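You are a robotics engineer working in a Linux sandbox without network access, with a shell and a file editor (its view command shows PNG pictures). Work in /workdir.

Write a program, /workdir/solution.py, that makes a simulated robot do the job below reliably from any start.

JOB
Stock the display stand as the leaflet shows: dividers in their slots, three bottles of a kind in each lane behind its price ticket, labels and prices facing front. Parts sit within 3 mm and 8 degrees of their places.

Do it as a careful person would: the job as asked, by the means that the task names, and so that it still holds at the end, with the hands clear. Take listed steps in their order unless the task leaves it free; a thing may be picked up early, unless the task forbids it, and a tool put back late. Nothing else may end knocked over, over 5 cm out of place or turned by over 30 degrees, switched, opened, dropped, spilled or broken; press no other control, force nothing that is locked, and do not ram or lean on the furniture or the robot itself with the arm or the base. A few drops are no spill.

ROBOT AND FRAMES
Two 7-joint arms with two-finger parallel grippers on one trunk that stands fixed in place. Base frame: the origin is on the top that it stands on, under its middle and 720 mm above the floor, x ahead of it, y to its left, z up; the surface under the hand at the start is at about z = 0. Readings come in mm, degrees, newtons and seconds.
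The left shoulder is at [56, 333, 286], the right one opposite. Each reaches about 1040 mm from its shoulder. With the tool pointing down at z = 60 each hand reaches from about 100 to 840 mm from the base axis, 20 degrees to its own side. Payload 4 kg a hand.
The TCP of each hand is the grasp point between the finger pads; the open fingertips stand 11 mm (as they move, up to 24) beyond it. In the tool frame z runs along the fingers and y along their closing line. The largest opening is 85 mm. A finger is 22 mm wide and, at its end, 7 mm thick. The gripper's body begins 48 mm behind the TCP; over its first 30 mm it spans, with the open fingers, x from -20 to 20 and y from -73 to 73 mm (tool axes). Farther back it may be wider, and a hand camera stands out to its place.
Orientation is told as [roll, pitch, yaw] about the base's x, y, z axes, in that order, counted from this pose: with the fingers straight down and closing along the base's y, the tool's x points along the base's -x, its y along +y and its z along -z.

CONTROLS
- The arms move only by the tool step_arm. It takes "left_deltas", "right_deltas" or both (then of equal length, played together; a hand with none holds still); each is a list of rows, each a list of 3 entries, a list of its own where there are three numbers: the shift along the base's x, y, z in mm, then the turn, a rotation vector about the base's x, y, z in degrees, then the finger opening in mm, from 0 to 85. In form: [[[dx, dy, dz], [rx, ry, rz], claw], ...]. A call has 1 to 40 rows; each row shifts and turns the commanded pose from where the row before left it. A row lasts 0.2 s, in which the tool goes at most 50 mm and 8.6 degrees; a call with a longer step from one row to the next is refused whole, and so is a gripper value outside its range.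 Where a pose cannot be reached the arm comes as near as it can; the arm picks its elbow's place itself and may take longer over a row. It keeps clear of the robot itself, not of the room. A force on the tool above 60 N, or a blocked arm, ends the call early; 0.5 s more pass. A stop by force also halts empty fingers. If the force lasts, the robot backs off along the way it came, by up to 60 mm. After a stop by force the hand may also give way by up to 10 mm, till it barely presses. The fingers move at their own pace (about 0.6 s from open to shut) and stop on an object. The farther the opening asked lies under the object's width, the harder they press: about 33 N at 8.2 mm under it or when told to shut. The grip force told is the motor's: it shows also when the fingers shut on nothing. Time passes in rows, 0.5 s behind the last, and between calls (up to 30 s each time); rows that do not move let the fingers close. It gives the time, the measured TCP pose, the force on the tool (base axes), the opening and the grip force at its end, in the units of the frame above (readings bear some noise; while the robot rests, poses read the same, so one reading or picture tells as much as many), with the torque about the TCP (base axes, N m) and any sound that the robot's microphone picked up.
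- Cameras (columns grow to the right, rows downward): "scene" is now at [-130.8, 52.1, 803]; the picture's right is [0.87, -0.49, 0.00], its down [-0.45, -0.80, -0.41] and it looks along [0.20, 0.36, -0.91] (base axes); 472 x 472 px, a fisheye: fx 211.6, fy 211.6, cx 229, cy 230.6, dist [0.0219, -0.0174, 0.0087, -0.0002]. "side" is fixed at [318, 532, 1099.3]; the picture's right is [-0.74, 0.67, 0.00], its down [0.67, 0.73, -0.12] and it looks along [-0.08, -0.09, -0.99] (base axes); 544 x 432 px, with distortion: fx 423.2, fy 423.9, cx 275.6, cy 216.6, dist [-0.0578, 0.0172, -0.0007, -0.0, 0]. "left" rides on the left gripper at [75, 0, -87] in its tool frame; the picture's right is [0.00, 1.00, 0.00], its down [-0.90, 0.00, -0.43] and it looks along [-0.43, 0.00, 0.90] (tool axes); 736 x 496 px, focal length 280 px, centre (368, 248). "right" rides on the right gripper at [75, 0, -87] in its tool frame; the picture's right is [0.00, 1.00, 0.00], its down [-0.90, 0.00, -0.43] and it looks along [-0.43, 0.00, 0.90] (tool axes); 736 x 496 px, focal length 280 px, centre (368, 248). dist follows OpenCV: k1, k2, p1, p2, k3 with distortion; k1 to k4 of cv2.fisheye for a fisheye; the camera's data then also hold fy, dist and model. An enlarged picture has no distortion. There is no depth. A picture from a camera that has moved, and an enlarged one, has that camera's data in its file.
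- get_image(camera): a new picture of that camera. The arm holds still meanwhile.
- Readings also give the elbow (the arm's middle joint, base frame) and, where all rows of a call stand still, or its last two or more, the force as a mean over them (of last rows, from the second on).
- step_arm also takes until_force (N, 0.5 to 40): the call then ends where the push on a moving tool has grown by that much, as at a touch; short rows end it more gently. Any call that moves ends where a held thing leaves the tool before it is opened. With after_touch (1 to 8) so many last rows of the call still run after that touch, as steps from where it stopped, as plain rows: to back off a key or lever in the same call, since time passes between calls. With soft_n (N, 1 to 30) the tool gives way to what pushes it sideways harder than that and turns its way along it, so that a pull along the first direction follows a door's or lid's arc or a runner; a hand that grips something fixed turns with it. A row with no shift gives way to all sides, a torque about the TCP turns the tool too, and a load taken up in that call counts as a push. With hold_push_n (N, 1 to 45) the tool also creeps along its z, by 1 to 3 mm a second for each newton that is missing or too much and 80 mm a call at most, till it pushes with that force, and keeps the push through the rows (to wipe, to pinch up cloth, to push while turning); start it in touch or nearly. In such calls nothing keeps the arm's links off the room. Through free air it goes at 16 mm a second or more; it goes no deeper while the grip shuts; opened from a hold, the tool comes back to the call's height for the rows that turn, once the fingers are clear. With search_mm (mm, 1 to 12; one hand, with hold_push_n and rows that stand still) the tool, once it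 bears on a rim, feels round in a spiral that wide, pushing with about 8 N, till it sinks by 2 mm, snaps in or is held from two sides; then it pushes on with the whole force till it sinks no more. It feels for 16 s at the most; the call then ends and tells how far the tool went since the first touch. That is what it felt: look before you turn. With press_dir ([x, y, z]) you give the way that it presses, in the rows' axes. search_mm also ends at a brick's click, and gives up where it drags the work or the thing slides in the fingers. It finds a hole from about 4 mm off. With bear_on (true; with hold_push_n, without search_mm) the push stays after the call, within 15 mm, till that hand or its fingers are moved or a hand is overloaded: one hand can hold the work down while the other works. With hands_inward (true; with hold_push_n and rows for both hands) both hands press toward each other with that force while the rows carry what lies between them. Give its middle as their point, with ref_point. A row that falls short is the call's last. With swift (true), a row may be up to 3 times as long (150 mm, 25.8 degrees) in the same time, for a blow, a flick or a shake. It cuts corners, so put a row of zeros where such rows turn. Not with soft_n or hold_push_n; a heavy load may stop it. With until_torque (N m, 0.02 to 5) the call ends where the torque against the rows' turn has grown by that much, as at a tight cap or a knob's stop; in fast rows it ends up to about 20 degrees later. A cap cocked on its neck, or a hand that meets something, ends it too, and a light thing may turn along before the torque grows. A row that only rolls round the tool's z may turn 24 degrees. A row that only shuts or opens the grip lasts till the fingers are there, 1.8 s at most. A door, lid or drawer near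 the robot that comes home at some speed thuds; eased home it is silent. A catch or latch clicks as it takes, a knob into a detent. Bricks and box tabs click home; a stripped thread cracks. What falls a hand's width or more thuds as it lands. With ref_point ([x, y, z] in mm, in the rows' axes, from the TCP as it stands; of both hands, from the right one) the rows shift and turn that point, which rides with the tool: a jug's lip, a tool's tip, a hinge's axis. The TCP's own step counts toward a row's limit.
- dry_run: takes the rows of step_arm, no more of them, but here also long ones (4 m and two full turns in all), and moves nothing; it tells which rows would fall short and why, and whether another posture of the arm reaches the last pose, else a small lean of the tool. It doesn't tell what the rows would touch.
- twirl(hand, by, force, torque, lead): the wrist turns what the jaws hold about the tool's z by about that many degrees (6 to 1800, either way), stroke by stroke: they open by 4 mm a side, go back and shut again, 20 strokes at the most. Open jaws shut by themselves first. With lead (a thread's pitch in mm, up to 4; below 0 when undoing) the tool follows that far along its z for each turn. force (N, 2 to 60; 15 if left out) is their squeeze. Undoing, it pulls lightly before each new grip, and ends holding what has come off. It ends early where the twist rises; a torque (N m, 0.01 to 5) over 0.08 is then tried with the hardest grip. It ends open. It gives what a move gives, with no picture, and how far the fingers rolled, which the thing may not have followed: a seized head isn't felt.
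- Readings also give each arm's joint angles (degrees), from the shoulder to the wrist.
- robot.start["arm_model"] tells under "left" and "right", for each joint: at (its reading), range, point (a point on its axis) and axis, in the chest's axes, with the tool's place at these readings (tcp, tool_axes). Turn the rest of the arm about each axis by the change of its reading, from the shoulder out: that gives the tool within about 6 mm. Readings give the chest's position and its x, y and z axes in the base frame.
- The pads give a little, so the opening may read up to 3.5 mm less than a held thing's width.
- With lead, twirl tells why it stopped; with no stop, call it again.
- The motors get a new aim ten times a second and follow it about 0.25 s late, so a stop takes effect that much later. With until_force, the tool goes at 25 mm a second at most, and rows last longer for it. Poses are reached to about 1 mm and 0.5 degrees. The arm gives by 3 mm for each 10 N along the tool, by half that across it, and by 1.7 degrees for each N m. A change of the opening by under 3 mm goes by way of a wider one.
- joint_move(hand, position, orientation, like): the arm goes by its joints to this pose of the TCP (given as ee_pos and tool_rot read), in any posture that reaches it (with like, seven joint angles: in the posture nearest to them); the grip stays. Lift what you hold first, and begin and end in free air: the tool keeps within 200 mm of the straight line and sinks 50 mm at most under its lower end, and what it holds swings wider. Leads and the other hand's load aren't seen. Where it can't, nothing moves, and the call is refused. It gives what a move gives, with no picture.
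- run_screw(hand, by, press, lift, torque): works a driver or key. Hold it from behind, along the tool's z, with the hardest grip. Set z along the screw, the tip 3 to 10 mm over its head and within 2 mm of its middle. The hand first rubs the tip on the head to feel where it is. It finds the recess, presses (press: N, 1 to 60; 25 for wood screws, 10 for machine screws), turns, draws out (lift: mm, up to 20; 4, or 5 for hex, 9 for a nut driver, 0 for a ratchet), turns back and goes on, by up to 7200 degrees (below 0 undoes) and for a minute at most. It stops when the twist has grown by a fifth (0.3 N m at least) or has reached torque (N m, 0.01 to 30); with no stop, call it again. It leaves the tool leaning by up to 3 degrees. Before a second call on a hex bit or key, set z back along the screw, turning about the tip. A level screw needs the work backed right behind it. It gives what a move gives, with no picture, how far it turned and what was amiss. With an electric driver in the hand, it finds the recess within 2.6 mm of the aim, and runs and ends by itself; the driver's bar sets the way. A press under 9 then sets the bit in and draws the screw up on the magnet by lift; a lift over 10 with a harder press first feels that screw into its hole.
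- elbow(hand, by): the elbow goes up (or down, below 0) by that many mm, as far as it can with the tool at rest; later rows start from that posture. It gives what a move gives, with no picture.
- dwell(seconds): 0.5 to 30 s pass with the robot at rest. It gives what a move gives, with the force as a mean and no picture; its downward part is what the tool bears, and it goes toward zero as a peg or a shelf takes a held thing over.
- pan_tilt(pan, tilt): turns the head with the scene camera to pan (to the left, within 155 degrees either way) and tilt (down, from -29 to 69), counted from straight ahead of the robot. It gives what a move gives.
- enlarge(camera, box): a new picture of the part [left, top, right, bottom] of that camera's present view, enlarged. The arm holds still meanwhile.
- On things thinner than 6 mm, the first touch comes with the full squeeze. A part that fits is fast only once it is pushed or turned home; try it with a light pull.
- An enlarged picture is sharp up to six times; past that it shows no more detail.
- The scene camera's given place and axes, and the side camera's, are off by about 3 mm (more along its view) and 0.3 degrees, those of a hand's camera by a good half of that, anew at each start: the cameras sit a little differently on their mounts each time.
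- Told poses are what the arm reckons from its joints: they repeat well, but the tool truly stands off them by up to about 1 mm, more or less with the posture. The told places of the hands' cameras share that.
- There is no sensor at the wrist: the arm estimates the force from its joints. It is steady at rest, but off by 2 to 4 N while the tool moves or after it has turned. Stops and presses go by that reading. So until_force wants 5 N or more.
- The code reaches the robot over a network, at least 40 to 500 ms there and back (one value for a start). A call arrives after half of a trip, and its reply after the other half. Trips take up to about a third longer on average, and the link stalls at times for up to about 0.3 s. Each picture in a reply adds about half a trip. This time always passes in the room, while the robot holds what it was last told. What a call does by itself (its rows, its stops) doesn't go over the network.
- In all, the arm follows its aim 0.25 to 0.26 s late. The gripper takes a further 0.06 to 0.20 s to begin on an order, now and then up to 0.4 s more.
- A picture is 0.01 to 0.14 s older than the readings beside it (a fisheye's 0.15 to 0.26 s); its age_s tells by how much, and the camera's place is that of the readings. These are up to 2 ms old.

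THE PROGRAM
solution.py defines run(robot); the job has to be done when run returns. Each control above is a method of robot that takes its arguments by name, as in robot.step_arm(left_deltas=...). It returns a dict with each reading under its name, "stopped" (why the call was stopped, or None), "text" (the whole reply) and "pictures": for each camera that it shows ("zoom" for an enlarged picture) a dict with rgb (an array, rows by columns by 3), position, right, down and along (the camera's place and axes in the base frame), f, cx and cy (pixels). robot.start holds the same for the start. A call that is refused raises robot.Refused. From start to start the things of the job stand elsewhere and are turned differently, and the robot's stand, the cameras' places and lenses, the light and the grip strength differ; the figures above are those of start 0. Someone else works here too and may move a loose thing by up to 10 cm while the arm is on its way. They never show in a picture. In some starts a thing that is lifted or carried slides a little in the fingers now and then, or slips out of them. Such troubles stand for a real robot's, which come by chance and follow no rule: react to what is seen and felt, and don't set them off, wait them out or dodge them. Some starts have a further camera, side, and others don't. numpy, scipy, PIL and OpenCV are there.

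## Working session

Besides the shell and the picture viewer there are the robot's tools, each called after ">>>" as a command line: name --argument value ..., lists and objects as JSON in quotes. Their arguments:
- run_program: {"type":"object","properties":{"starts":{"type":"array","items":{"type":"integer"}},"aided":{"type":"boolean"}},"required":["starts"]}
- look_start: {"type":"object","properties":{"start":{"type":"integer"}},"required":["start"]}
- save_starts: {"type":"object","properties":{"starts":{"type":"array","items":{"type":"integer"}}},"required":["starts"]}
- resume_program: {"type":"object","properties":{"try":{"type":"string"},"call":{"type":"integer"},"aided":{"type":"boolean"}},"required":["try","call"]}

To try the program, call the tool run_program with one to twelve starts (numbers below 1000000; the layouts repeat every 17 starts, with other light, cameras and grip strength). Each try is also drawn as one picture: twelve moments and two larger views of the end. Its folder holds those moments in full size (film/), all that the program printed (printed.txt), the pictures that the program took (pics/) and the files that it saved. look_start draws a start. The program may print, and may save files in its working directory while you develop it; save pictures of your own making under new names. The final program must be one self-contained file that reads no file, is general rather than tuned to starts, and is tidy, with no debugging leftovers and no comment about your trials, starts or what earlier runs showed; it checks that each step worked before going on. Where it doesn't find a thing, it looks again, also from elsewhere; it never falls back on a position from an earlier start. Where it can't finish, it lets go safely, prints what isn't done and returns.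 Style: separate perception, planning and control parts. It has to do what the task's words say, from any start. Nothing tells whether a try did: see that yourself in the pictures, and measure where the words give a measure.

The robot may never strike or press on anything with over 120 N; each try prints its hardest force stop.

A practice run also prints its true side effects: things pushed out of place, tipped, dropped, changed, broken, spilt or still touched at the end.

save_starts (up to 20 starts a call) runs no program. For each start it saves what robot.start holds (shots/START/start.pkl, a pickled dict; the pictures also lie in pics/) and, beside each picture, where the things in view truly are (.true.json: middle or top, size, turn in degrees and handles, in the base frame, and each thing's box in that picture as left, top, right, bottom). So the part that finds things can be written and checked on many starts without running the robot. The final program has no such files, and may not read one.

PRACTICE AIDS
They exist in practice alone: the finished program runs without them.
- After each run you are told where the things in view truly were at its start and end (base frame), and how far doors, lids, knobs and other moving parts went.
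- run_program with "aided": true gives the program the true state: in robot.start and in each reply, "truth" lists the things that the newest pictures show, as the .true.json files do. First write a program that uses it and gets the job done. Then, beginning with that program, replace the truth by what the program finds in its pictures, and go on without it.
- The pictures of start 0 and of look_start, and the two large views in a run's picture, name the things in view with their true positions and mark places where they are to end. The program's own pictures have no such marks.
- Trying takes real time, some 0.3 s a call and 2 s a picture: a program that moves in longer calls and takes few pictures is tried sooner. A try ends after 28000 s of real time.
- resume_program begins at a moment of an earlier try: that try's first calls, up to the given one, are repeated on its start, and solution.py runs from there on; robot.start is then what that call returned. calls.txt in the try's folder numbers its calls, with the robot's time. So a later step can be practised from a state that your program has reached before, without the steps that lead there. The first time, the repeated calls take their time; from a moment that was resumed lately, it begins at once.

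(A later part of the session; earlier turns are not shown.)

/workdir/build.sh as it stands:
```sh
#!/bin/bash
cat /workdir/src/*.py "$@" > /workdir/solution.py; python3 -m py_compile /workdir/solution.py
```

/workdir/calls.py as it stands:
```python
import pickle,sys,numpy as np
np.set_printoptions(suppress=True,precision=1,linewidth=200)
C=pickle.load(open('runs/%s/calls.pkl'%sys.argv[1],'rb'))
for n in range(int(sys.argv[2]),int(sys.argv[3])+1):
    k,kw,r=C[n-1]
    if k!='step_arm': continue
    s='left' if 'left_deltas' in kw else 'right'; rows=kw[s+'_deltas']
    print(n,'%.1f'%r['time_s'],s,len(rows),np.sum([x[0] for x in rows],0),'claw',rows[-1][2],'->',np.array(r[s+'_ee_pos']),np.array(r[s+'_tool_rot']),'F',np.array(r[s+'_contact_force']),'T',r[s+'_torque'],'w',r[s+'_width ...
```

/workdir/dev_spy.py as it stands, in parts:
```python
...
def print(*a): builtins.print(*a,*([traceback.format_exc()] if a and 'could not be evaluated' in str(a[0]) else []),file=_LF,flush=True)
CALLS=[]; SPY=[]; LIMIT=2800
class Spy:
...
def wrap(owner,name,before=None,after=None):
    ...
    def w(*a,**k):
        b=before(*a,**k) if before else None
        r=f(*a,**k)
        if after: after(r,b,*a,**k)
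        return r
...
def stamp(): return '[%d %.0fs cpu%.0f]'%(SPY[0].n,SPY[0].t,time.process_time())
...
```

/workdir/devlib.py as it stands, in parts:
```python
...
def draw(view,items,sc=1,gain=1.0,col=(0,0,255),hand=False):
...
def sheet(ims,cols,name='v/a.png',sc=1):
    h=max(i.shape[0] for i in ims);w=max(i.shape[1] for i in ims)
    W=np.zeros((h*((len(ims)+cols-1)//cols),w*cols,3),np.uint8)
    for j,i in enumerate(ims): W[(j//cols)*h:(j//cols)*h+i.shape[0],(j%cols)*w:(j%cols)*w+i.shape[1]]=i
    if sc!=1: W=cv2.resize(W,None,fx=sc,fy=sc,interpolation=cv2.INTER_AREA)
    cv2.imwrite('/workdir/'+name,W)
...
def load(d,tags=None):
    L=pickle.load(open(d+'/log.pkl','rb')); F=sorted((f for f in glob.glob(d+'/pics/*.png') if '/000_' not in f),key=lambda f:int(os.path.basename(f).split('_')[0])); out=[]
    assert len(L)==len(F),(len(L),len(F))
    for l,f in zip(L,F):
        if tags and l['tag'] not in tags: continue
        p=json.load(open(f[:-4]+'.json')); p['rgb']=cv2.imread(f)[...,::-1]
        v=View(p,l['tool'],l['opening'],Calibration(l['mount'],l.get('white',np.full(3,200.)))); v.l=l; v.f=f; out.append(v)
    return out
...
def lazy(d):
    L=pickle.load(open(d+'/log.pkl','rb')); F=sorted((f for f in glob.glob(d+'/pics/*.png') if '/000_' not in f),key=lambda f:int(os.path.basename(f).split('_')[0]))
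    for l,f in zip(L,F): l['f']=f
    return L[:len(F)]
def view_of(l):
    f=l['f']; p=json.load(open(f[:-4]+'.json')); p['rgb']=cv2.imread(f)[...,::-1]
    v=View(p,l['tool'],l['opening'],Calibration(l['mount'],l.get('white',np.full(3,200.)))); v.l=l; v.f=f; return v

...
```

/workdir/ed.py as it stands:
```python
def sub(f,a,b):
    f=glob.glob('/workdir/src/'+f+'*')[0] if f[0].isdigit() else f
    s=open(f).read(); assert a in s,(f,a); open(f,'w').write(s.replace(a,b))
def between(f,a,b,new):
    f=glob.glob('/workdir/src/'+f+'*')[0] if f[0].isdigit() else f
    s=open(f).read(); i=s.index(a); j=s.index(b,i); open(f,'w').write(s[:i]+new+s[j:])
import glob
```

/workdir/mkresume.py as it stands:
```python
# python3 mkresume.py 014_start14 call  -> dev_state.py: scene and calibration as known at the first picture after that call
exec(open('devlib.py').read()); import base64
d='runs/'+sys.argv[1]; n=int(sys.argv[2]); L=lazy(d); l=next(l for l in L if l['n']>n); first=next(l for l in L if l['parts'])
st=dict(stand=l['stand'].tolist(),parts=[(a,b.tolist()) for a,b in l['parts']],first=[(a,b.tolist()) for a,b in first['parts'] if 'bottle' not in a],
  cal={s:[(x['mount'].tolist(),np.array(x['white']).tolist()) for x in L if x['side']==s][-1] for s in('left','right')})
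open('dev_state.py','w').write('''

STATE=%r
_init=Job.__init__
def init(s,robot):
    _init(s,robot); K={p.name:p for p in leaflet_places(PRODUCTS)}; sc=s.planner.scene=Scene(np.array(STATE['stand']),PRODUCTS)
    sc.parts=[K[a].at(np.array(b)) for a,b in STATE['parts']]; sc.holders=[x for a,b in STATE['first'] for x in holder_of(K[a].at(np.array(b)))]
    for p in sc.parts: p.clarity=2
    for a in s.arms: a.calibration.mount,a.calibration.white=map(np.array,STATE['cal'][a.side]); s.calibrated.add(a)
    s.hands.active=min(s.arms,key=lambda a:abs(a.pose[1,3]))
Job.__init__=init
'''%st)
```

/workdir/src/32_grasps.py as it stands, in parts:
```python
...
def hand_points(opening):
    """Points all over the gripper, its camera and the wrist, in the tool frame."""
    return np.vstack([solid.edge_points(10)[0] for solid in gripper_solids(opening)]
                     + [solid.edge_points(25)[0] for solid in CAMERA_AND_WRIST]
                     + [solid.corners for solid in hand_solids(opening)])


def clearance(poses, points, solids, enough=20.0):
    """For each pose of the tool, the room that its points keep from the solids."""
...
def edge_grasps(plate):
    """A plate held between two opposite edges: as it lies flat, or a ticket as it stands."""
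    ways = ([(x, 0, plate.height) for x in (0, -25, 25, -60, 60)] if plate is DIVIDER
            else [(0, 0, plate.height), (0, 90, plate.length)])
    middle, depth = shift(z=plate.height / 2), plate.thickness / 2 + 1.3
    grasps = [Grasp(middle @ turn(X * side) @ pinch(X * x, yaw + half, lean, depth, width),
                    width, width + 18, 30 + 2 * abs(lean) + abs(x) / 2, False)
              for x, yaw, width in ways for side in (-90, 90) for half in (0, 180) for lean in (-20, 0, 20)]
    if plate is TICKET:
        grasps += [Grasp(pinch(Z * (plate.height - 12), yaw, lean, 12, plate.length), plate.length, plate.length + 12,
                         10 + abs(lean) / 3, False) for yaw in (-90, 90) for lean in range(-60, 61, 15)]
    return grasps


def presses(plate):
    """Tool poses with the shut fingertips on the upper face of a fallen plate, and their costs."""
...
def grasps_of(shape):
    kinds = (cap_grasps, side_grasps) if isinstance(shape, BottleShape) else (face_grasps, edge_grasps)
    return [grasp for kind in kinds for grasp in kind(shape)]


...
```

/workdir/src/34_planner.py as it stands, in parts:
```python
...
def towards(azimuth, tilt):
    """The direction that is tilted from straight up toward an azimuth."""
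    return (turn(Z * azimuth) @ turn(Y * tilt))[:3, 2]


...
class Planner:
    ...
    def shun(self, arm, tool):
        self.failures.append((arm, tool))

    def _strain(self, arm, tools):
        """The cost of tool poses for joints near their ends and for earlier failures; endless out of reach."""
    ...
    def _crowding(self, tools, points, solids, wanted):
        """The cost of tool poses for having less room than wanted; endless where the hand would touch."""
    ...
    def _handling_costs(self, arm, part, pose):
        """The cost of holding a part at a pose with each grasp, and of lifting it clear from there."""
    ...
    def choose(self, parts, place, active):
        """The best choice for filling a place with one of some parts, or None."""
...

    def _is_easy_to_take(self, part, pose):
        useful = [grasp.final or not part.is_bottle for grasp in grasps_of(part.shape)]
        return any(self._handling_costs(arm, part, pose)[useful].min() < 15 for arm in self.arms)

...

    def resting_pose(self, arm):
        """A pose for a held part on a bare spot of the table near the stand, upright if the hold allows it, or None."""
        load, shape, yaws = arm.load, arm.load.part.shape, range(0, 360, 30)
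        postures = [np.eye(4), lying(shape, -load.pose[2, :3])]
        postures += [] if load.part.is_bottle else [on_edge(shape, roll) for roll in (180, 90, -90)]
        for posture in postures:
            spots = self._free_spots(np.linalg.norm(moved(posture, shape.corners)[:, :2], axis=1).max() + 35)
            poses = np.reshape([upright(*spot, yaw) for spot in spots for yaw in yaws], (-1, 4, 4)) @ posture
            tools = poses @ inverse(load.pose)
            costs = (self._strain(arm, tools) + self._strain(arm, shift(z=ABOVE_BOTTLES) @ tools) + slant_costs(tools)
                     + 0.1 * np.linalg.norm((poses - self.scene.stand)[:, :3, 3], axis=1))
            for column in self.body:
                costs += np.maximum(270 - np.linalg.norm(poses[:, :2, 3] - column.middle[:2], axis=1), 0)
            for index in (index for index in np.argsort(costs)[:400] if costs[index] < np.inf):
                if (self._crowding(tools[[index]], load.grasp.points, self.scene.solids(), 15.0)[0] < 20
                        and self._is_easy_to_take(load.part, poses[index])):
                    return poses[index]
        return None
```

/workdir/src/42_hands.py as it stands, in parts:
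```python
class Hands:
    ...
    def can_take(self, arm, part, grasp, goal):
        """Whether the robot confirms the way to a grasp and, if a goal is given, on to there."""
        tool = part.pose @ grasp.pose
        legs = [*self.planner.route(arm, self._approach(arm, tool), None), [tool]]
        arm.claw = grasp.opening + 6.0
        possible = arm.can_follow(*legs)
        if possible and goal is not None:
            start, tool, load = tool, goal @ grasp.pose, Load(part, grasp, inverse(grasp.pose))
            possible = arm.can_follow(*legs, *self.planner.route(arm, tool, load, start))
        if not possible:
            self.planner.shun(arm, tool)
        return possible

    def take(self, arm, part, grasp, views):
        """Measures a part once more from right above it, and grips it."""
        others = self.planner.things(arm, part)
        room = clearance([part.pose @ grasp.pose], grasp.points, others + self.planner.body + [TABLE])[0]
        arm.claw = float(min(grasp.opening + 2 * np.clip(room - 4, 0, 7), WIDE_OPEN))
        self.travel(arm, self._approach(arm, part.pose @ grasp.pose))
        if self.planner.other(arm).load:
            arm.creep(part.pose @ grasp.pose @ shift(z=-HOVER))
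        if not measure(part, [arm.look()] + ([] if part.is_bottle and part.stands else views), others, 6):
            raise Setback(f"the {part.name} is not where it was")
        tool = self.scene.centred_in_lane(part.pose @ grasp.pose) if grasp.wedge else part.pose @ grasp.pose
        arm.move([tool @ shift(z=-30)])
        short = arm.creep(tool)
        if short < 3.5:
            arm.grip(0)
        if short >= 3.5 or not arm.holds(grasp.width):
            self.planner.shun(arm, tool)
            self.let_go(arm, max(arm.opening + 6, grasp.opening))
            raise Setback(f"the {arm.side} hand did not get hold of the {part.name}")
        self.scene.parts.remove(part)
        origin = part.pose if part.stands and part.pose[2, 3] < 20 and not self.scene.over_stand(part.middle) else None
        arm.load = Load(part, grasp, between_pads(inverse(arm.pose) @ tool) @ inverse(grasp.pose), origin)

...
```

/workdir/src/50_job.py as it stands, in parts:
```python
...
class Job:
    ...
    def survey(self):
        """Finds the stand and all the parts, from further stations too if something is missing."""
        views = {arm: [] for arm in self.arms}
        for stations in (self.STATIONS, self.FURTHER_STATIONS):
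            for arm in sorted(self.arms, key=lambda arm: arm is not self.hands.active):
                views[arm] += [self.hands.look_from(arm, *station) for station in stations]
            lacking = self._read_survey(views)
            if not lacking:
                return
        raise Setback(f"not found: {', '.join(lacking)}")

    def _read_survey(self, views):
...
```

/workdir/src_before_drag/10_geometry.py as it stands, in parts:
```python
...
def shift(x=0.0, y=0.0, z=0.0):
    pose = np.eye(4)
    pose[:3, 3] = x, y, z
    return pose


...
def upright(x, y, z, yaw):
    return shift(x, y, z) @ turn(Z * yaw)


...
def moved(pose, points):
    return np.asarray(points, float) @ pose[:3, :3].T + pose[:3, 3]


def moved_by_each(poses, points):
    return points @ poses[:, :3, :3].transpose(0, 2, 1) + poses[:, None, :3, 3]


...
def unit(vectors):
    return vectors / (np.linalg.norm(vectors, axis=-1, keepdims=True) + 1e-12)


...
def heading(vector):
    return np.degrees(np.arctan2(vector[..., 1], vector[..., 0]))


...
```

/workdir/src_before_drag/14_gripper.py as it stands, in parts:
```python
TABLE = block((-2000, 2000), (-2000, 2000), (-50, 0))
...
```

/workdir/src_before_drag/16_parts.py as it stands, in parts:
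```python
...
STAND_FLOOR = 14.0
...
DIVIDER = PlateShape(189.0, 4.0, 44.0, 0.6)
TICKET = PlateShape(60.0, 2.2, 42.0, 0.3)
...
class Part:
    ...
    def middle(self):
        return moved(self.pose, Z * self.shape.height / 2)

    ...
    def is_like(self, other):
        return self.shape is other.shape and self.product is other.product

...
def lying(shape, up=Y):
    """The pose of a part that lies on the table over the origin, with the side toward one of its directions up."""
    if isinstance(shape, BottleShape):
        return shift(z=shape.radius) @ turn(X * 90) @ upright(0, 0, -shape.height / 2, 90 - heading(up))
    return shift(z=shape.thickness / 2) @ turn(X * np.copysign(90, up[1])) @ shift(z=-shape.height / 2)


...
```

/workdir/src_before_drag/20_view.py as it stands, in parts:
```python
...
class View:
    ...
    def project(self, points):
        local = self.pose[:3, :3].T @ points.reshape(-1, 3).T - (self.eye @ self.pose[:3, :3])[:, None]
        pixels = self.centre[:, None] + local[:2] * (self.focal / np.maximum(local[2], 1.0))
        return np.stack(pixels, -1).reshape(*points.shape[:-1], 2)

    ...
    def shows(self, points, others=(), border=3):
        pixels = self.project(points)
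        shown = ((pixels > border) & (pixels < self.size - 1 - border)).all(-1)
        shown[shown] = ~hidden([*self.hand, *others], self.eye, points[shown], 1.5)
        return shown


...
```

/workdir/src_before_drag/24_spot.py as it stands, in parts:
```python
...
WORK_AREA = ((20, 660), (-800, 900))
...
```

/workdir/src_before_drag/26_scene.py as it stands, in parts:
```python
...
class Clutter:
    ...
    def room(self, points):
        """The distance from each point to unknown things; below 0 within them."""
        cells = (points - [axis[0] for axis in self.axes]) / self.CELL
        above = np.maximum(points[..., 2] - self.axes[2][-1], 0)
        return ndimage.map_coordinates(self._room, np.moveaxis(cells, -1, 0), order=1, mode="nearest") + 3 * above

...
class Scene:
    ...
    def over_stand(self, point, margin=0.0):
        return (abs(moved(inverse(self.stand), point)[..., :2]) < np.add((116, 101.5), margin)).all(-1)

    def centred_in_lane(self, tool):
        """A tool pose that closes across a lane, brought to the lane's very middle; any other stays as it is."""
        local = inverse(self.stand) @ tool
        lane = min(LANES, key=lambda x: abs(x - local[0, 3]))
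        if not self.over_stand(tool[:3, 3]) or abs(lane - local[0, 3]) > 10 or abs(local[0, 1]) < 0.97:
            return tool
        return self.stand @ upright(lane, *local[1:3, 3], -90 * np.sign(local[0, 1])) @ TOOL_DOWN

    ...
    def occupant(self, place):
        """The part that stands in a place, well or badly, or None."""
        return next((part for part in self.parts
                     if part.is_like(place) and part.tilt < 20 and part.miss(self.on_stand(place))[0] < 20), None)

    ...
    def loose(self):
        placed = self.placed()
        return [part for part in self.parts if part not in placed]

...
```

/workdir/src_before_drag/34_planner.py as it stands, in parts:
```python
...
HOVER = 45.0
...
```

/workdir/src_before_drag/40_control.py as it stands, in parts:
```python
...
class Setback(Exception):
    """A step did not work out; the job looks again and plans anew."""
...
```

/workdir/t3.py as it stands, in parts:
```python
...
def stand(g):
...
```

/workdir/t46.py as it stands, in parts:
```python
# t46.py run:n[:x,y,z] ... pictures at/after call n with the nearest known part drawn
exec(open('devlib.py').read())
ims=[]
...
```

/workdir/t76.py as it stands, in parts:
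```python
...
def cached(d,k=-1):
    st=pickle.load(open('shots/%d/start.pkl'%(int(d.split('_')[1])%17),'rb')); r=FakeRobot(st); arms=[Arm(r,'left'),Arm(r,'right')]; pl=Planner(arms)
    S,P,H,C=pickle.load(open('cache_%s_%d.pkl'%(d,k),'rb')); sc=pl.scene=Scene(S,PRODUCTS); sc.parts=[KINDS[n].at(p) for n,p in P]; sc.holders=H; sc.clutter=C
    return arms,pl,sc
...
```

View /workdir/v/a.png

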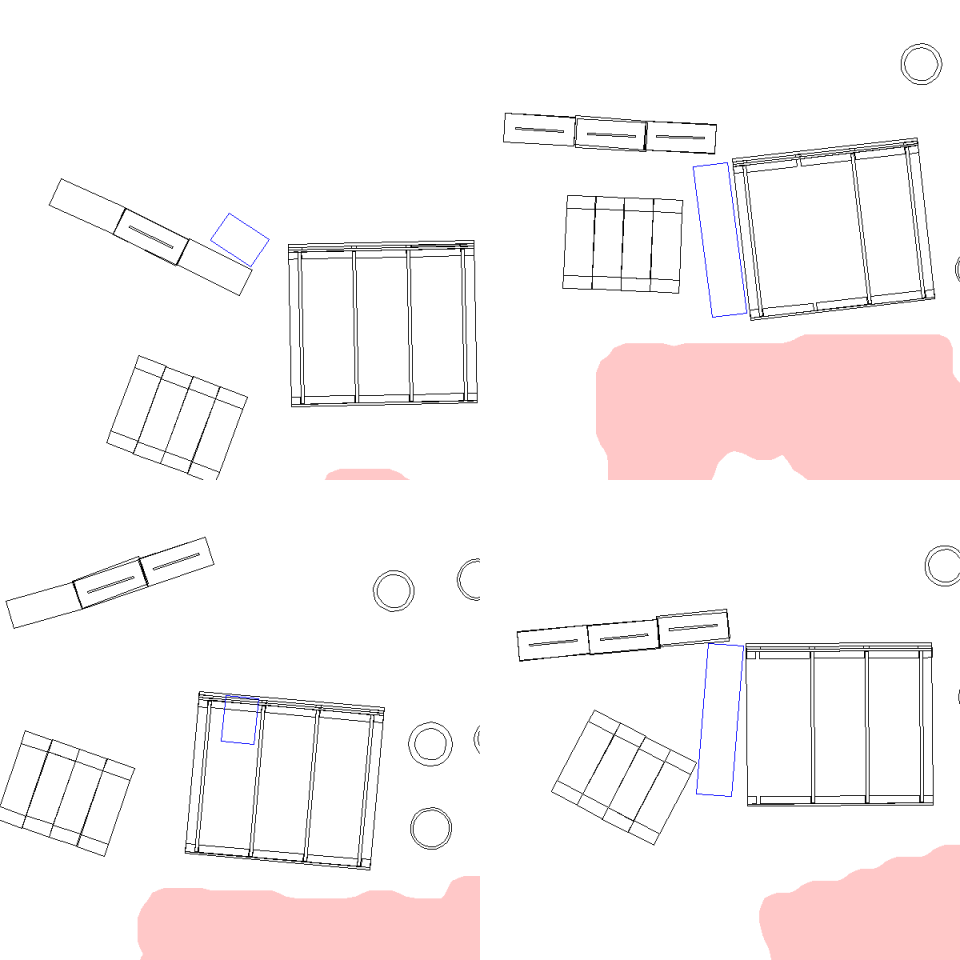

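```bash
cd /workdir && grep -h -A7 -E "can_take True.*(ticket.*w(42|60)/(60|78)|divider.*w44)" runs/02[5-9]_*/log.txt runs/030_*/log.txt | grep -E "can_take True.*w(42|44|60)|Setback|handover" | awk '/can_take/{if(k!="" && 0)print k,"?"; for(i=1;i<=NF;i++) if($i ~ /^w[0-9]+\//) k=$i; next} {if(k!=""){print k, $1,$2,$3,$4,$5,$6,$7; k=""}}' | sed 's/handover.*/ok/' | sort | uniq -c; python3 calls.py 030_start328 426 438 | cut -c1-260
```

```text
      1 w44/62 Setback: no divider is in reach 
      1 w44/62 Setback: the left hand did not get
     14 w44/62 ok
      2 w60/78 Setback: no iron ticket is in reach
      2 w60/78 Setback: the left hand did not get
      1 w60/78 Setback: the lutein ticket is not where
      1 w60/78 Setback: the right arm stopped: out of
      9 w60/78 ok
426 864.6 left 15 [-75.3  46.9  12.9] claw 85.0 -> [215.4  40.5 175.4] [  10.6  -26.3 -158. ] F [ 0.7 -2.8  1.6] T [0.47, -0.01, -0.11] w 85.1 
429 872.2 left 32 [-27.1 -51.  -13.3] claw 78.0 -> [188.4 -11.1 162.7] [  0.3  -0.1 -35. ] F [-1.8 -2.8 -0.3] T [0.74, 0.0, 0.14] w 78.1 
430 876.8 left 20 [  -0.1    0.6 -100. ] claw 78.0 -> [187.5 -10.4  62.3] [ -0.1   0.2 -34.9] F [-0.5  2.2 -1.5] T [-0.17, -0.26, -0.03] w 78.1 
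432 878.3 left 1 [  0.8  -0.1 -14.6] claw 78.0 -> [188.9 -10.   47.5] [  0.2  -0.1 -34.9] F [-1.2  1.7  0.3] T [-0.25, -0.31, 0.12] w 78.1 
433 880.1 left 6 [ -0.6  -0.5 -29.8] claw 78.0 -> [188.4 -10.9  18.3] [ -0.2   0.2 -35.4] F [ 0.8 -0.3 -0.2] T [-0.04, 0.17, -0.16] w 78.1 
434 882.5 left 1 [0. 0. 0.] claw 0.0 -> [189.4 -12.7  25.7] [  0.   -0.4 -35.2] F [ 0.9  1.7 17.9] T [0.17, 0.11, -0.15] w 0.0 
435 883.3 left 1 [0. 0. 0.] claw 1.2 -> [189.3 -12.8  25.7] [  0.   -0.4 -35.2] F [ 0.7  2.  18.1] T [0.09, 0.11, -0.14] w 0.0 
436 885.4 left 1 [0. 0. 0.] claw 4.3 -> [189.4 -13.   26.4] [  0.   -0.3 -35.2] F [0.5 0.5 0.3] T [0.04, 0.12, -0.18] w 1.1 
437 886.9 left 1 [0. 0. 0.] claw 78.0 -> [189.4 -12.9  26. ] [  0.   -0.3 -35.2] F [ 0.5  0.1 -0.5] T [-0.01, 0.24, -0.14] w 78.4 
438 888.3 left 4 [-0.2  0.1 45. ] claw 78.0 -> [188.3 -11.4  62.8] [ -0.1  -0.4 -35.2] F [ 1.8  0.1 -2.3] T [-0.05, 0.24, -0.31] w 78.4 
```

```bash
cd /workdir && cat > e2.py <<'EOF'
exec(open('ed.py').read())
between('34','''    def _is_easy_to_take(''','''    def resting_pose(''','''    def _taking_cost(self, part, pose):
        useful = [grasp.final or not part.is_bottle for grasp in grasps_of(part.shape)]
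        return min(self._handling_costs(arm, part, pose)[useful].min() for arm in self.arms)

    def _ways_out(self, plate):
        """Level ways along which a plate runs into nothing, and how it lies after each."""
        scene, solids, shape = self.scene, self.scene.solids(plate) + self.body, plate.shape
        for distance, azimuth in itertools.product((20, 35, 55, 80, 110, 150), range(0, 360, 15)):
            way = distance * towards(heading(scene.stand[:3, 0]) + azimuth, 90)
            path, end = np.array([shift(*step) for step in np.linspace(0, way, 20)]) @ plate.pose, plate.middle + way
            rooms = [clearance(path, shape.skin, solids, 0.0), clearance(path, shape.core, solids, 2.0),
                     np.minimum(scene.clutter.room(moved_by_each(path, shape.skin)).min(1), 15)]
            on_table = all(low < value < high for value, (low, high) in zip(end, WORK_AREA))
            if on_table and all(room.min() > room[0] - 1 for room in rooms):
                spot = upright(*end[:2], STAND_FLOOR * scene.over_stand(end), heading(plate.pose[:3, 0]))
                yield way, spot @ lying(shape, Y * plate.pose[2, 1])

    def drag(self, plate):
        """How to draw a fallen plate that is hard to take to where it is easier, or None."""
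        def cost(way, pose):
            lagging = shift(*-8 * unit(way)) @ pose
            return max(self._taking_cost(plate, pose), self._taking_cost(plate, lagging)) + np.linalg.norm(way) / 10

        if plate.is_bottle or abs(plate.pose[2, 1]) < 0.5 or self._taking_cost(plate, plate.pose) < 55:
            return None
        (tools, costs), solids = presses(plate), self.scene.solids(plate)
        rated = sorted(((cost(*way_out), *way_out) for way_out in self._ways_out(plate)), key=lambda option: option[0])
        for _, way, pose in (option for option in rated[:8] if option[0] < 50):
            stages = [shift(*share * way) @ tools for share in (0, 0.5, 1)] + [tools @ shift(z=-HOVER)]
            crowding = np.max([self._crowding(stage, hand_points(0), solids, 8.0) for stage in stages], axis=0)
            strains = np.max([[self._strain(arm, stage) for arm in self.arms] for stage in stages], axis=0)
            totals = costs + crowding + strains
            side, index = np.unravel_index(totals.argmin(), totals.shape)
            if totals.min() < 90:
                return Drag(self.arms[side], tools[index], way, pose)
        return None

''')
sub('34','and self._is_easy_to_take(load.part, poses[index])):','and self._taking_cost(load.part, poses[index]) < 18):')
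sub('32','plate.thickness / 2 + 1.3','plate.thickness / 2 + 2')
sub('32','width, width + 18, 30 + 2 * abs(lean) + abs(x) / 2, False)','width, width + 10, 30 + 2 * abs(lean) + abs(x) / 2, wedge=2.2)')
sub('42','others + self.planner.body + [TABLE])[0]','others + self.planner.body)[0]')
sub('42','''        tool = self.scene.centred_in_lane(part.pose @ grasp.pose) if grasp.wedge else part.pose @ grasp.pose
''','''        tool = part.pose @ grasp.pose
        if part.is_bottle and grasp.wedge:
            tool = self.scene.centred_in_lane(tool)
''')
sub('50','''        raise Setback(f"not found: {', '.join(lacking)}")
''','''        if self.scene is None or "the stand" in lacking:
            raise Setback(f"not found: {', '.join(lacking)}")
        print(f"Not found so far: {', '.join(lacking)}")
''')
EOF
python3 e2.py; cat > t77.py <<'EOF'
import sys; sys.argv[0]='x'; exec(open('t76.py').read())
for shape in (DIVIDER,TICKET):
    print(sorted({(g.width,round(moved(lying(shape)@g.pose,g.points)[:,2].min(),1)) for g in grasps_of(shape) if g.wedge and (lying(shape)@g.pose)[2,2]<0}))
for d in sys.argv[1:]:
    arms,pl,sc=cached(d)
    for p in sc.loose():
        if p.is_bottle or p.stands: continue
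        for k in range(3):
            t=time.time(); c=[pl._handling_costs(arm,p,p.pose).min() for arm in arms]; g=pl.drag(p)
            print(d,p.name,p.middle.round(),'cost',np.round(c),'drag',g and (g.arm.side,(g.way@sc.stand[:3,:3]).round(),(g.tool[:3,3]-p.middle).round(),g.tool[:3,2]),'%.0fs'%(time.time()-t),flush=True)
            ch=not g and pl.choose([p],next(q for q in sc.places if q.is_like(p) and not sc.occupant(q)),arms[0])
            if not ch: break
            pl.shun(ch.arm,p.pose@ch.grasp.pose)
EOF
python3 t77.py 030_328 030_329 030_330 030_332
```

```text
[(44.0, np.float64(1.7)), (44.0, np.float64(1.9))]
[(42.0, np.float64(1.6)), (42.0, np.float64(1.8)), (60.0, np.float64(2.5)), (60.0, np.float64(2.8))]
030_328 lutein ticket [187. -10.   5.] cost [ 2. 29.] drag None 0s
030_328 lutein ticket [187. -10.   5.] cost [ 2. 29.] drag None 0s
030_328 lutein ticket [187. -10.   5.] cost [ 2. 82.] drag None 0s
030_329 divider [329. -37.   6.] cost [inf inf] drag None 1s
030_330 iron ticket [293. 300.  28.] cost [22. 67.] drag None 0s
030_330 iron ticket [293. 300.  28.] cost [22. 67.] drag None 0s
030_330 iron ticket [293. 300.  28.] cost [122.  67.] drag ('right', array([14., 53.,  0.]), array([15., -1., 21.]), array([ 0.,  0., -1.])) 1s
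030_332 divider [ 302. -136.    2.] cost [inf inf] drag ('left', array([-0., 80.,  0.]), array([ 0.,  0., 26.]), array([ 0.,  0., -1.])) 1s
```

```bash
cd /workdir && sed -i "s/l=next(l for l in L if l\['n'\]>n)/l=next((l for l in L if l['n']>n),L[-1])/" mkresume.py && cat >> dev_spy.py <<'EOF'
wrap(Hands,'drag',lambda s,p,a,t,w,q:print('   DRAG',stamp(),p.name,a.side,p.middle.round(),w.round()),lambda r,b,s,p,*a:print('   dragged',stamp(),CALLS[-2][2]['text'][-200:].replace('\n',' ')))
EOF
python3 mkresume.py 030_start332 330 && echo "Job.STAGE_ENDS=(4,)" >> dev_state.py && ./build.sh dev_spy.py dev_state.py; tail -3 runs/030_start332/calls.txt
```

```text
328 784.3 s dry_run
329 789.8 s step_arm
330 790.1 s enlarge
```

>>> resume_program --try "030_start332" --call 330 --aided true

```text
start 332: the program ran to its end; ended at 1107 s after 131 calls; force stops 0; side effects: none; picture: runs/031_start332/film.png
truly, at the start (base frame, mm): display stand middle [306.0, 13.0, 37.0], turned -90.0 degrees; lane divider middle [399.0, -209.0, 30.0], turned -118.0 degrees; lane divider middle [382.0, -241.0, 30.0], turned -118.0 degrees; lane divider middle [365.0, -273.0, 30.0], turned -118.0 degrees; lane divider middle [348.0, -305.0, 30.0], turned -118.0 degrees; price ticket middle [205.0, -345.0, 29.0], turned -85.0 degrees; price ticket middle [190.0, -170.0, 29.0], turned -85.0 degrees; price ticket middle [197.0, -258.0, 29.0], turned -85.0 degrees; sealed lutein bottle middle [109.0, 145.0, 51.0], turned -77.0 degrees; sealed iron bottle middle [174.0, 277.0, 57.0], turned -158.0 degrees; sealed fish oil bottle middle [172.0, 392.0, 47.0], turned -76.0 degrees; sealed fish oil bottle middle [273.0, 190.0, 47.0], turned -125.0 degrees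; sealed lutein bottle middle [271.0, 285.0, 51.0], turned -8.0 degrees; sealed iron bottle middle [271.0, 361.0, 57.0], turned 93.0 degrees; sealed iron bottle middle [359.0, 190.0, 57.0], turned -35.0 degrees; sealed fish oil bottle middle [359.0, 277.0, 47.0], turned -170.0 degrees
truly, at the end (base frame, mm): display stand middle [306.0, 13.0, 37.0], turned -90.0 degrees; lane divider middle [310.0, 115.0, 36.0], turned 90.0 degrees; lane divider middle [311.0, 48.0, 36.0], turned -90.0 degrees; lane divider middle [311.0, -21.0, 36.0], turned -90.0 degrees; lane divider middle [311.0, -89.0, 36.0], turned 90.0 degrees; price ticket middle [205.0, -345.0, 29.0], turned -84.0 degrees; price ticket middle [185.0, -170.0, 29.0], turned -84.0 degrees; price ticket middle [196.0, -258.0, 29.0], turned -84.0 degrees; sealed lutein bottle middle [109.0, 145.0, 51.0], turned -77.0 degrees; sealed iron bottle middle [174.0, 277.0, 57.0], turned -158.0 degrees; sealed fish oil bottle middle [172.0, 392.0, 47.0], turned -76.0 degrees; sealed fish oil bottle middle [273.0, 190.0, 47.0], turned -125.0 degrees; sealed lutein bottle middle [271.0, 285.0, 51.0], turned -8.0 degrees; sealed iron bottle middle [271.0, 361.0, 57.0], turned 93.0 degrees; sealed iron bottle middle [359.0, 190.0, 57.0], turned -35.0 degrees; sealed fish oil bottle middle [359.0, 277.0, 47.0], turned -170.0 degrees
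```

```bash
cd /workdir && cut -c1-200 runs/031_start332/log.txt | grep -v " jm " | head -40; n=$(grep DRAG runs/031_start332/log.txt | head -1 | sed 's/.*DRAG \[\([0-9]*\).*/\1/'); python3 calls.py 031_start332 $n $((n+8)) | cut -c1-200; python3 mkresume.py 030_start330 285 && echo "Job.STAGE_ENDS=(4,5)" >> dev_state.py && ./build.sh dev_spy.py dev_state.py
```

```text
survey [39 878s cpu1]
INSPECT [48 894s cpu3] True 0.0/0 0.0/0 0.0/0 - - - - - - - - - - - - - 
   true 0.5/0 1.8/0 1.5/0 - - - - - - - - - - - - -
   ticket iron ticket 10 clarity 0.0  terr [ 0.8  0.5 -0.3] yaw -0 tilt 0/0
   ticket lutein ticket 10 clarity 0.0 turned terr [1.  0.1 0.1] yaw -0 tilt 0/5
   ticket fish oil ticket 10 clarity 0.0 turned terr [ 2.3  2.2 -0. ] yaw -1 tilt 0/0
surveyed [48 894s cpu42] [] 
      divider [ 302. -137.    2.] terr [ 0.7 -0.8 -0. ] yaw -8 tilt 90/90 
      TRUE lane divider [310.0, 115.0, 36.0] tilt 180 
      TRUE lane divider [301.0, -136.0, 2.0] tilt 90 
      TRUE price ticket [185.0, -170.0, 29.0] tilt 5
== [48 894s cpu42] divider 3
   measure True divider 1 [-0.9 -2.6 -1.9] sup 0.97 terr [-0.3 -3.4 -1.9] yaw -9 tilt 85/90
   measure True divider 2 [0.2 3.9 5.6] sup 0.72 terr [-0.   0.5  3.7] yaw -8 tilt 86/90
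   DRAG [56 941s cpu46] divider left [ 301. -136.    6.] [80.  1.  0.]
   ! 60 ["stopped in row 17 (left hand): the force on the tool changed by as much as was asked; the commanded pose now lies on the row's lin"]
   dragged [63 967s cpu46] 0] left joints allow a turn about the tool's z of: [300.0, -130.0] chest position: [0.0, 0.2, 285.6] chest axes: [[1.0, 0.0, 0.0001], [0.0, 1.0, 0.0], [-0.0001, 0.0, 1.0]] h
   measure True divider 1 [ 1.7 -4.4  0. ] sup 1.00 terr [ 0.7 -1.4  0. ] yaw -24 tilt 90/90
   measure True divider 2 [-0.4  0.3 -0. ] sup 0.90 terr [ 0.3 -1.1 -0. ] yaw -25 tilt 90/90
   can_take True left divider [ 382. -139.    2.] g181 w44/54 lean90 regrasp twist 5.3
   measure True divider 1 [ 0.3 -1.7 -1.1] sup 0.94 terr [ 0.5 -2.9 -1.1] yaw -25 tilt 85/90
   measure True divider 2 [0.3 2.3 1.1] sup 0.75 terr [ 0.8 -0.6 -0. ] yaw -25 tilt 90/90
   can_take True left divider [ 383. -139.    2.] g181 w44/54 lean90 regrasp twist 24.4
   measure True divider 3 [-0.  -0.2  0. ] sup 0.76 terr [ 0.8 -0.8 -0. ] yaw -24 tilt 90/90
   handover [84 1006s cpu52] left ('g48 w4/14 lean10', array([373.,  96., 291.]))
   measure True divider 1 [-1.9 -0.1 -2.5] sup 0.99 terr [-2.3  0.5 -2.8] yaw -19 tilt 48/48
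   measure True divider 2 [ 2.5 -0.6  5.5] sup 0.89 terr [ 0.2 -0.1  2.7] yaw -19 tilt 47/48
   can_take True right divider [364.  82. 309.] g48 w4/14 lean10 regrasp twist 54.0
   measure True divider 3 [-0.1  0.5 -2.7] sup 0.82 terr [0.1 0.4 0. ] yaw -20 tilt 48/48
   slide [-0.4  0. ] [-0.6 -0.  -0.1] sup 0.77 terr [ 0.2  0.7 -1.1] yaw 0 tilt 0/1
   stand [-1.7 -1.1 -0.3  0.  -0.  -0.1] sup 0.96 n395
   slide [-0.6  0. ] [-0.7 -0.  -0.1] sup 0.78 terr [-0.8  0.5 -1.3] yaw 0 tilt 0/0
   stand [-0.2 -0.   0.3  0.  -0.  -0. ] sup 0.94 n291
   release [116 1074s cpu53] [ 0.41  0.06 -0.66] [-3.7, 0.0, 2.9]
INSPECT [129 1097s cpu54] True 0.0/0 0.0/0 0.0/0 0.0/0 - - - - - - - - - - - - 
   true 0.5/0 1.8/0 1.5/0 1.5/0 - - - - - - - - - - - -
Not done: iron ticket, lutein ticket, fish oil ticket, iron bottle, lutein bottle, fish oil bottle, iron bottle, lutein bottle, fish oil bottle, iron bottle, lutein bottle, fish oil bottle.
END [131 1107s cpu55]
57 947.3 left 7 [  0.8 107.3   0.4] claw 0.0 -> [ 301.5 -135.8  161.3] [   0.5    0.2 -154.3] F [-1.3  1.   2. ] T [-0.2, -0.2, 0.38] w 0.0 
58 952.3 left 17 [ -0.6   0.1 -84.4] claw 0.0 -> [ 301.  -136.1   77.2] [   0.     0.2 -154.4] F [ 0.7 -0.1 -1. ] T [-0.01, 0.15, -0.16] w 0.0 
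59 953.3 left 1 [ -0.1   0.4 -20.3] claw 0.0 -> [ 301.2 -135.9   56.7] [   0.    -0.3 -154.4] F [1.2 0.3 0.8] T [-0.17, 0.17, -0.17] w 0.0 
60 957.8 left 17 [ -0.3   0.2 -32.8] claw 0.0 -> [ 301.6 -135.9   28.2] [   0.     0.1 -154. ] F [0.  0.  2.3] T [-0.11, 0.15, 0.07] w 0.0 row 17 
61 959.3 left 3 [-0.7  0.2 -4.3] claw 0.0 -> [ 301.6 -135.9   28.1] [   0.1    0.  -154. ] F [-0.6  1.8  6.5] T [-0.1, 0.13, 0.02] w 0.0 
62 965.6 left 27 [80.   0.5  0. ] claw 0.0 -> [ 383.  -138.1   27.8] [   0.3    0.  -154.5] F [-3.4 -1.8  7.4] T [0.2, -0.5, 0.06] w 0.0 
63 967.2 left 4 [-0.1  0.2 45. ] claw 0.0 -> [ 381.6 -135.2   65.9] [  -0.2    0.1 -154.5] F [-0.9  0.1 -4.8] T [0.26, -0.24, -0.03] w 0.0 
```

>>> resume_program --try "030_start330" --call 285 --aided true

```text
start 330: the program ran to its end; ended at 1563 s after 358 calls; force stops 0; side effects: none; picture: runs/032_start330/film.png
truly, at the start (base frame, mm): display stand middle [368.0, 358.0, 37.0], turned -95.0 degrees; lane divider middle [403.0, 133.0, 30.0], turned -109.0 degrees; lane divider middle [392.0, 99.0, 30.0], turned -109.0 degrees; lane divider middle [380.0, 65.0, 30.0], turned -109.0 degrees; lane divider middle [368.0, 31.0, 30.0], turned -109.0 degrees; price ticket middle [150.0, 56.0, 29.0], turned -71.0 degrees; price ticket middle [94.0, 223.0, 29.0], turned -71.0 degrees; price ticket middle [122.0, 139.0, 29.0], turned -71.0 degrees; sealed lutein bottle middle [132.0, 494.0, 51.0], turned -42.0 degrees; sealed iron bottle middle [117.0, 600.0, 57.0], turned 179.0 degrees; sealed fish oil bottle middle [233.0, 707.0, 47.0], turned -67.0 degrees; sealed fish oil bottle middle [323.0, 540.0, 47.0], turned -125.0 degrees; sealed lutein bottle middle [317.0,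 620.0, 51.0], turned 0.0 degrees; sealed iron bottle middle [325.0, 714.0, 57.0], turned -79.0 degrees; sealed iron bottle middle [428.0, 541.0, 57.0], turned -40.0 degrees; sealed fish oil bottle middle [429.0, 634.0, 47.0], turned -172.0 degrees
truly, at the end (base frame, mm): display stand middle [368.0, 358.0, 37.0], turned -95.0 degrees; lane divider middle [370.0, 323.0, 36.0], turned -95.0 degrees; lane divider middle [363.0, 256.0, 36.0], turned -95.0 degrees; lane divider middle [375.0, 392.0, 36.0], turned -95.0 degrees; lane divider middle [381.0, 459.0, 36.0], turned 85.0 degrees; price ticket middle [296.0, 302.0, 27.0], turned -7.0 degrees; price ticket middle [94.0, 223.0, 29.0], turned -71.0 degrees; price ticket middle [123.0, 139.0, 29.0], turned -71.0 degrees; sealed lutein bottle middle [132.0, 494.0, 51.0], turned -42.0 degrees; sealed iron bottle middle [117.0, 600.0, 57.0], turned 179.0 degrees; sealed fish oil bottle middle [233.0, 707.0, 47.0], turned -67.0 degrees; sealed fish oil bottle middle [323.0, 540.0, 47.0], turned -125.0 degrees; sealed lutein bottle middle [317.0, 620.0, 51.0], turned 0.0 degrees; sealed iron bottle middle [325.0, 714.0, 57.0], turned -79.0 degrees; sealed iron bottle middle [428.0, 541.0, 57.0], turned -40.0 degrees; sealed fish oil bottle middle [429.0, 634.0, 47.0], turned -172.0 degrees
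```

```bash
cd /workdir; cut -c1-220 runs/032_start330/log.txt | grep -v " jm " | head -50
```

```text
survey [38 638s cpu1]
INSPECT [47 651s cpu3] True 0.0/0 0.0/0 0.0/0 0.0/0 - - - - - - - - - - - - 
   true 0.7/0 0.7/0 1.7/0 0.4/0 - - - - - - - - - - - -
   ticket lutein ticket 10 clarity 0.0  terr [ 2.  -2.9 -0. ] yaw 1 tilt 0/0
   ticket fish oil ticket 10 clarity 0.0  terr [ 1. -1. -0.] yaw -0 tilt 0/0
   ticket iron ticket 10 clarity 0.0  terr [  6.1   9.  -11.9] yaw -87 tilt 90/90
surveyed [47 651s cpu34] [] 
      iron ticket [302. 311.  15.] terr [  6.1   9.  -11.9] yaw -87 tilt 90/90 
      TRUE price ticket [296.0, 302.0, 27.0] tilt 90
== [47 651s cpu34] iron ticket 4
   measure True iron ticket 1 [-0.  0.  0.] sup 0.95 terr [  6.    9.  -11.9] yaw -89 tilt 90/90
   measure True iron ticket 2 [-0.  0.  0.] sup 0.27 terr [  6.    9.  -11.9] yaw -90 tilt 90/90
   DRAG [53 693s cpu38] iron ticket right [302. 311.  15.] [35. -3.  0.]
   ! 57 ["stopped in row 10 (right hand): the force on the tool changed by as much as was asked; the commanded pose now lies on the row's li"]
   ! 58 ["stopped in row 3 (right hand): the force on the tool changed by as much as was asked; the commanded pose now lies on the row's lin"]
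   dragged [60 713s cpu38]  454.2] right joints allow a turn about the tool's z of: [240.0, -140.0] chest position: [0.0, -0.1, 285.7] chest axes: [[1.0, 0.0, 0.0], [0.0, 1.0, 0.0], [0.0, 0.0, 1.0]] head pan, tilt: [12.8
   measure False iron ticket 1 [0. 0. 0.] sup 0.04 terr [ 40.9   5.9 -11.9] yaw -88 tilt 90/89
Setback: the iron ticket is not where it was
survey [100 800s cpu39]
INSPECT [109 816s cpu40] True 0.0/0 0.0/0 0.0/0 0.0/0 - - - - - - - - - - - - 
   true 0.7/0 0.7/0 1.7/0 0.4/0 - - - - - - - - - - - -
   ticket lutein ticket 10 clarity 0.0  terr [ 1.3 -2.6  0.3] yaw -1 tilt 0/0
   ticket fish oil ticket 10 clarity 0.0 turned terr [ 1.3 -1.2  0.5] yaw -0 tilt 0/0
surveyed [109 816s cpu72] ['iron ticket'] 
      TRUE price ticket [296.0, 302.0, 27.0] tilt 89
survey [137 914s cpu73]
INSPECT [147 934s cpu74] True 0.0/0 0.0/0 0.0/0 0.0/0 - - - - - - - - - - - - 
   true 0.7/0 0.7/0 1.7/0 0.4/0 - - - - - - - - - - - -
   ticket lutein ticket 10 clarity 0.0  terr [ 1.8 -2.7 -0. ] yaw 0 tilt 0/0
   ticket fish oil ticket 10 clarity 0.0 turned terr [ 1.1 -1.1  0.2] yaw -0 tilt 0/0
surveyed [147 934s cpu119] ['iron ticket'] 
      TRUE price ticket [296.0, 302.0, 27.0] tilt 89
Not found so far: iron ticket
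== [147 934s cpu119] iron ticket 4
Setback: no iron ticket is in reach
survey [184 1046s cpu119]
INSPECT [193 1061s cpu121] True 0.0/0 0.0/0 0.0/0 0.0/0 - - - - - - - - - - - - 
   true 0.7/0 0.7/0 1.7/0 0.4/0 - - - - - - - - - - - -
   ticket lutein ticket 10 clarity 0.0  terr [ 1.1 -2.7  0.1] yaw -1 tilt 0/0
   ticket fish oil ticket 10 clarity 0.0 turned terr [ 1.3 -1.3  0.7] yaw -0 tilt 0/0
surveyed [193 1061s cpu151] ['iron ticket'] 
      TRUE price ticket [296.0, 302.0, 27.0] tilt 89
survey [221 1158s cpu152]
INSPECT [231 1176s cpu153] True 0.0/0 0.0/0 0.0/0 0.0/0 - - - - - - - - - - - - 
   true 0.7/0 0.7/0 1.7/0 0.4/0 - - - - - - - - - - - -
   ticket lutein ticket 10 clarity 0.0 turned terr [ 1.2 -2.8  0. ] yaw -0 tilt 0/0
   ticket fish oil ticket 10 clarity 0.0 turned terr [ 1.1 -1.   0.1] yaw -0 tilt 0/0
   ticket iron ticket 10 clarity 0.0  terr [ 20.6 -56.9 -27.2] yaw -0 tilt 0/0
surveyed [231 1176s cpu204] [] 
      TRUE price ticket [296.0, 302.0, 27.0] tilt 89
```

```bash
cd /workdir && cat t46.py; python3 - <<'EOF'
exec(open('devlib.py').read())
L=lazy('runs/032_start330'); ims=[]; c=np.array([296,302,27.])
for l in L:
    if l['n']<=61 and ('inspect' in l['tag'] or 'examine' in l['tag'] or l['tag']=='survey'):
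        v=view_of(l)
        if not v.shows(c[None])[0]: continue
        items=[(TICKET,p) for n,p in l['parts'] if n=='iron ticket'] if 'examine' in l['tag'] else []
        c0=(v.project(c)+.5)*3; s=3*60*v.focal/np.linalg.norm(v.eye-c)
        im=cv2.resize(cv2.getRectSubPix(draw(v,items,3),(int(2*s),int(2*s)),tuple(map(float,c0))),(250,250),interpolation=cv2.INTER_CUBIC)
        cv2.putText(im,'%s %d'%(l['tag'][-7:],l['n']),(2,14),0,.5,(0,255,0)); ims.append(im)
sheet(ims,5)
EOF
```

```text
# t46.py run:n[:x,y,z] ... pictures at/after call n with the nearest known part drawn
exec(open('devlib.py').read())
ims=[]
for a in sys.argv[1:]:
    d,n,*t=a.split(':'); L=lazy('runs/'+d.replace('_','_start')); l=next(l for l in L if l['n']>=int(n)); v=view_of(l); items=[]
    if t: sc=scene_of(v); p=min(sc.parts,key=lambda p:np.linalg.norm(p.middle-np.array(t[0].split(','),float))); items=[(p.shape,p.pose)]
    print(l['n'],l['tag'],v.white,t and p.is_bottle and v.colours(moved(p.pose,[[0,0,p.shape.height]]))/v.white)
    ims.append(draw(v,items,gain=float(os.environ.get('G',1))))
sheet(ims,int(os.environ.get('C',3)),sc=float(os.environ.get('S',0.8)))
```

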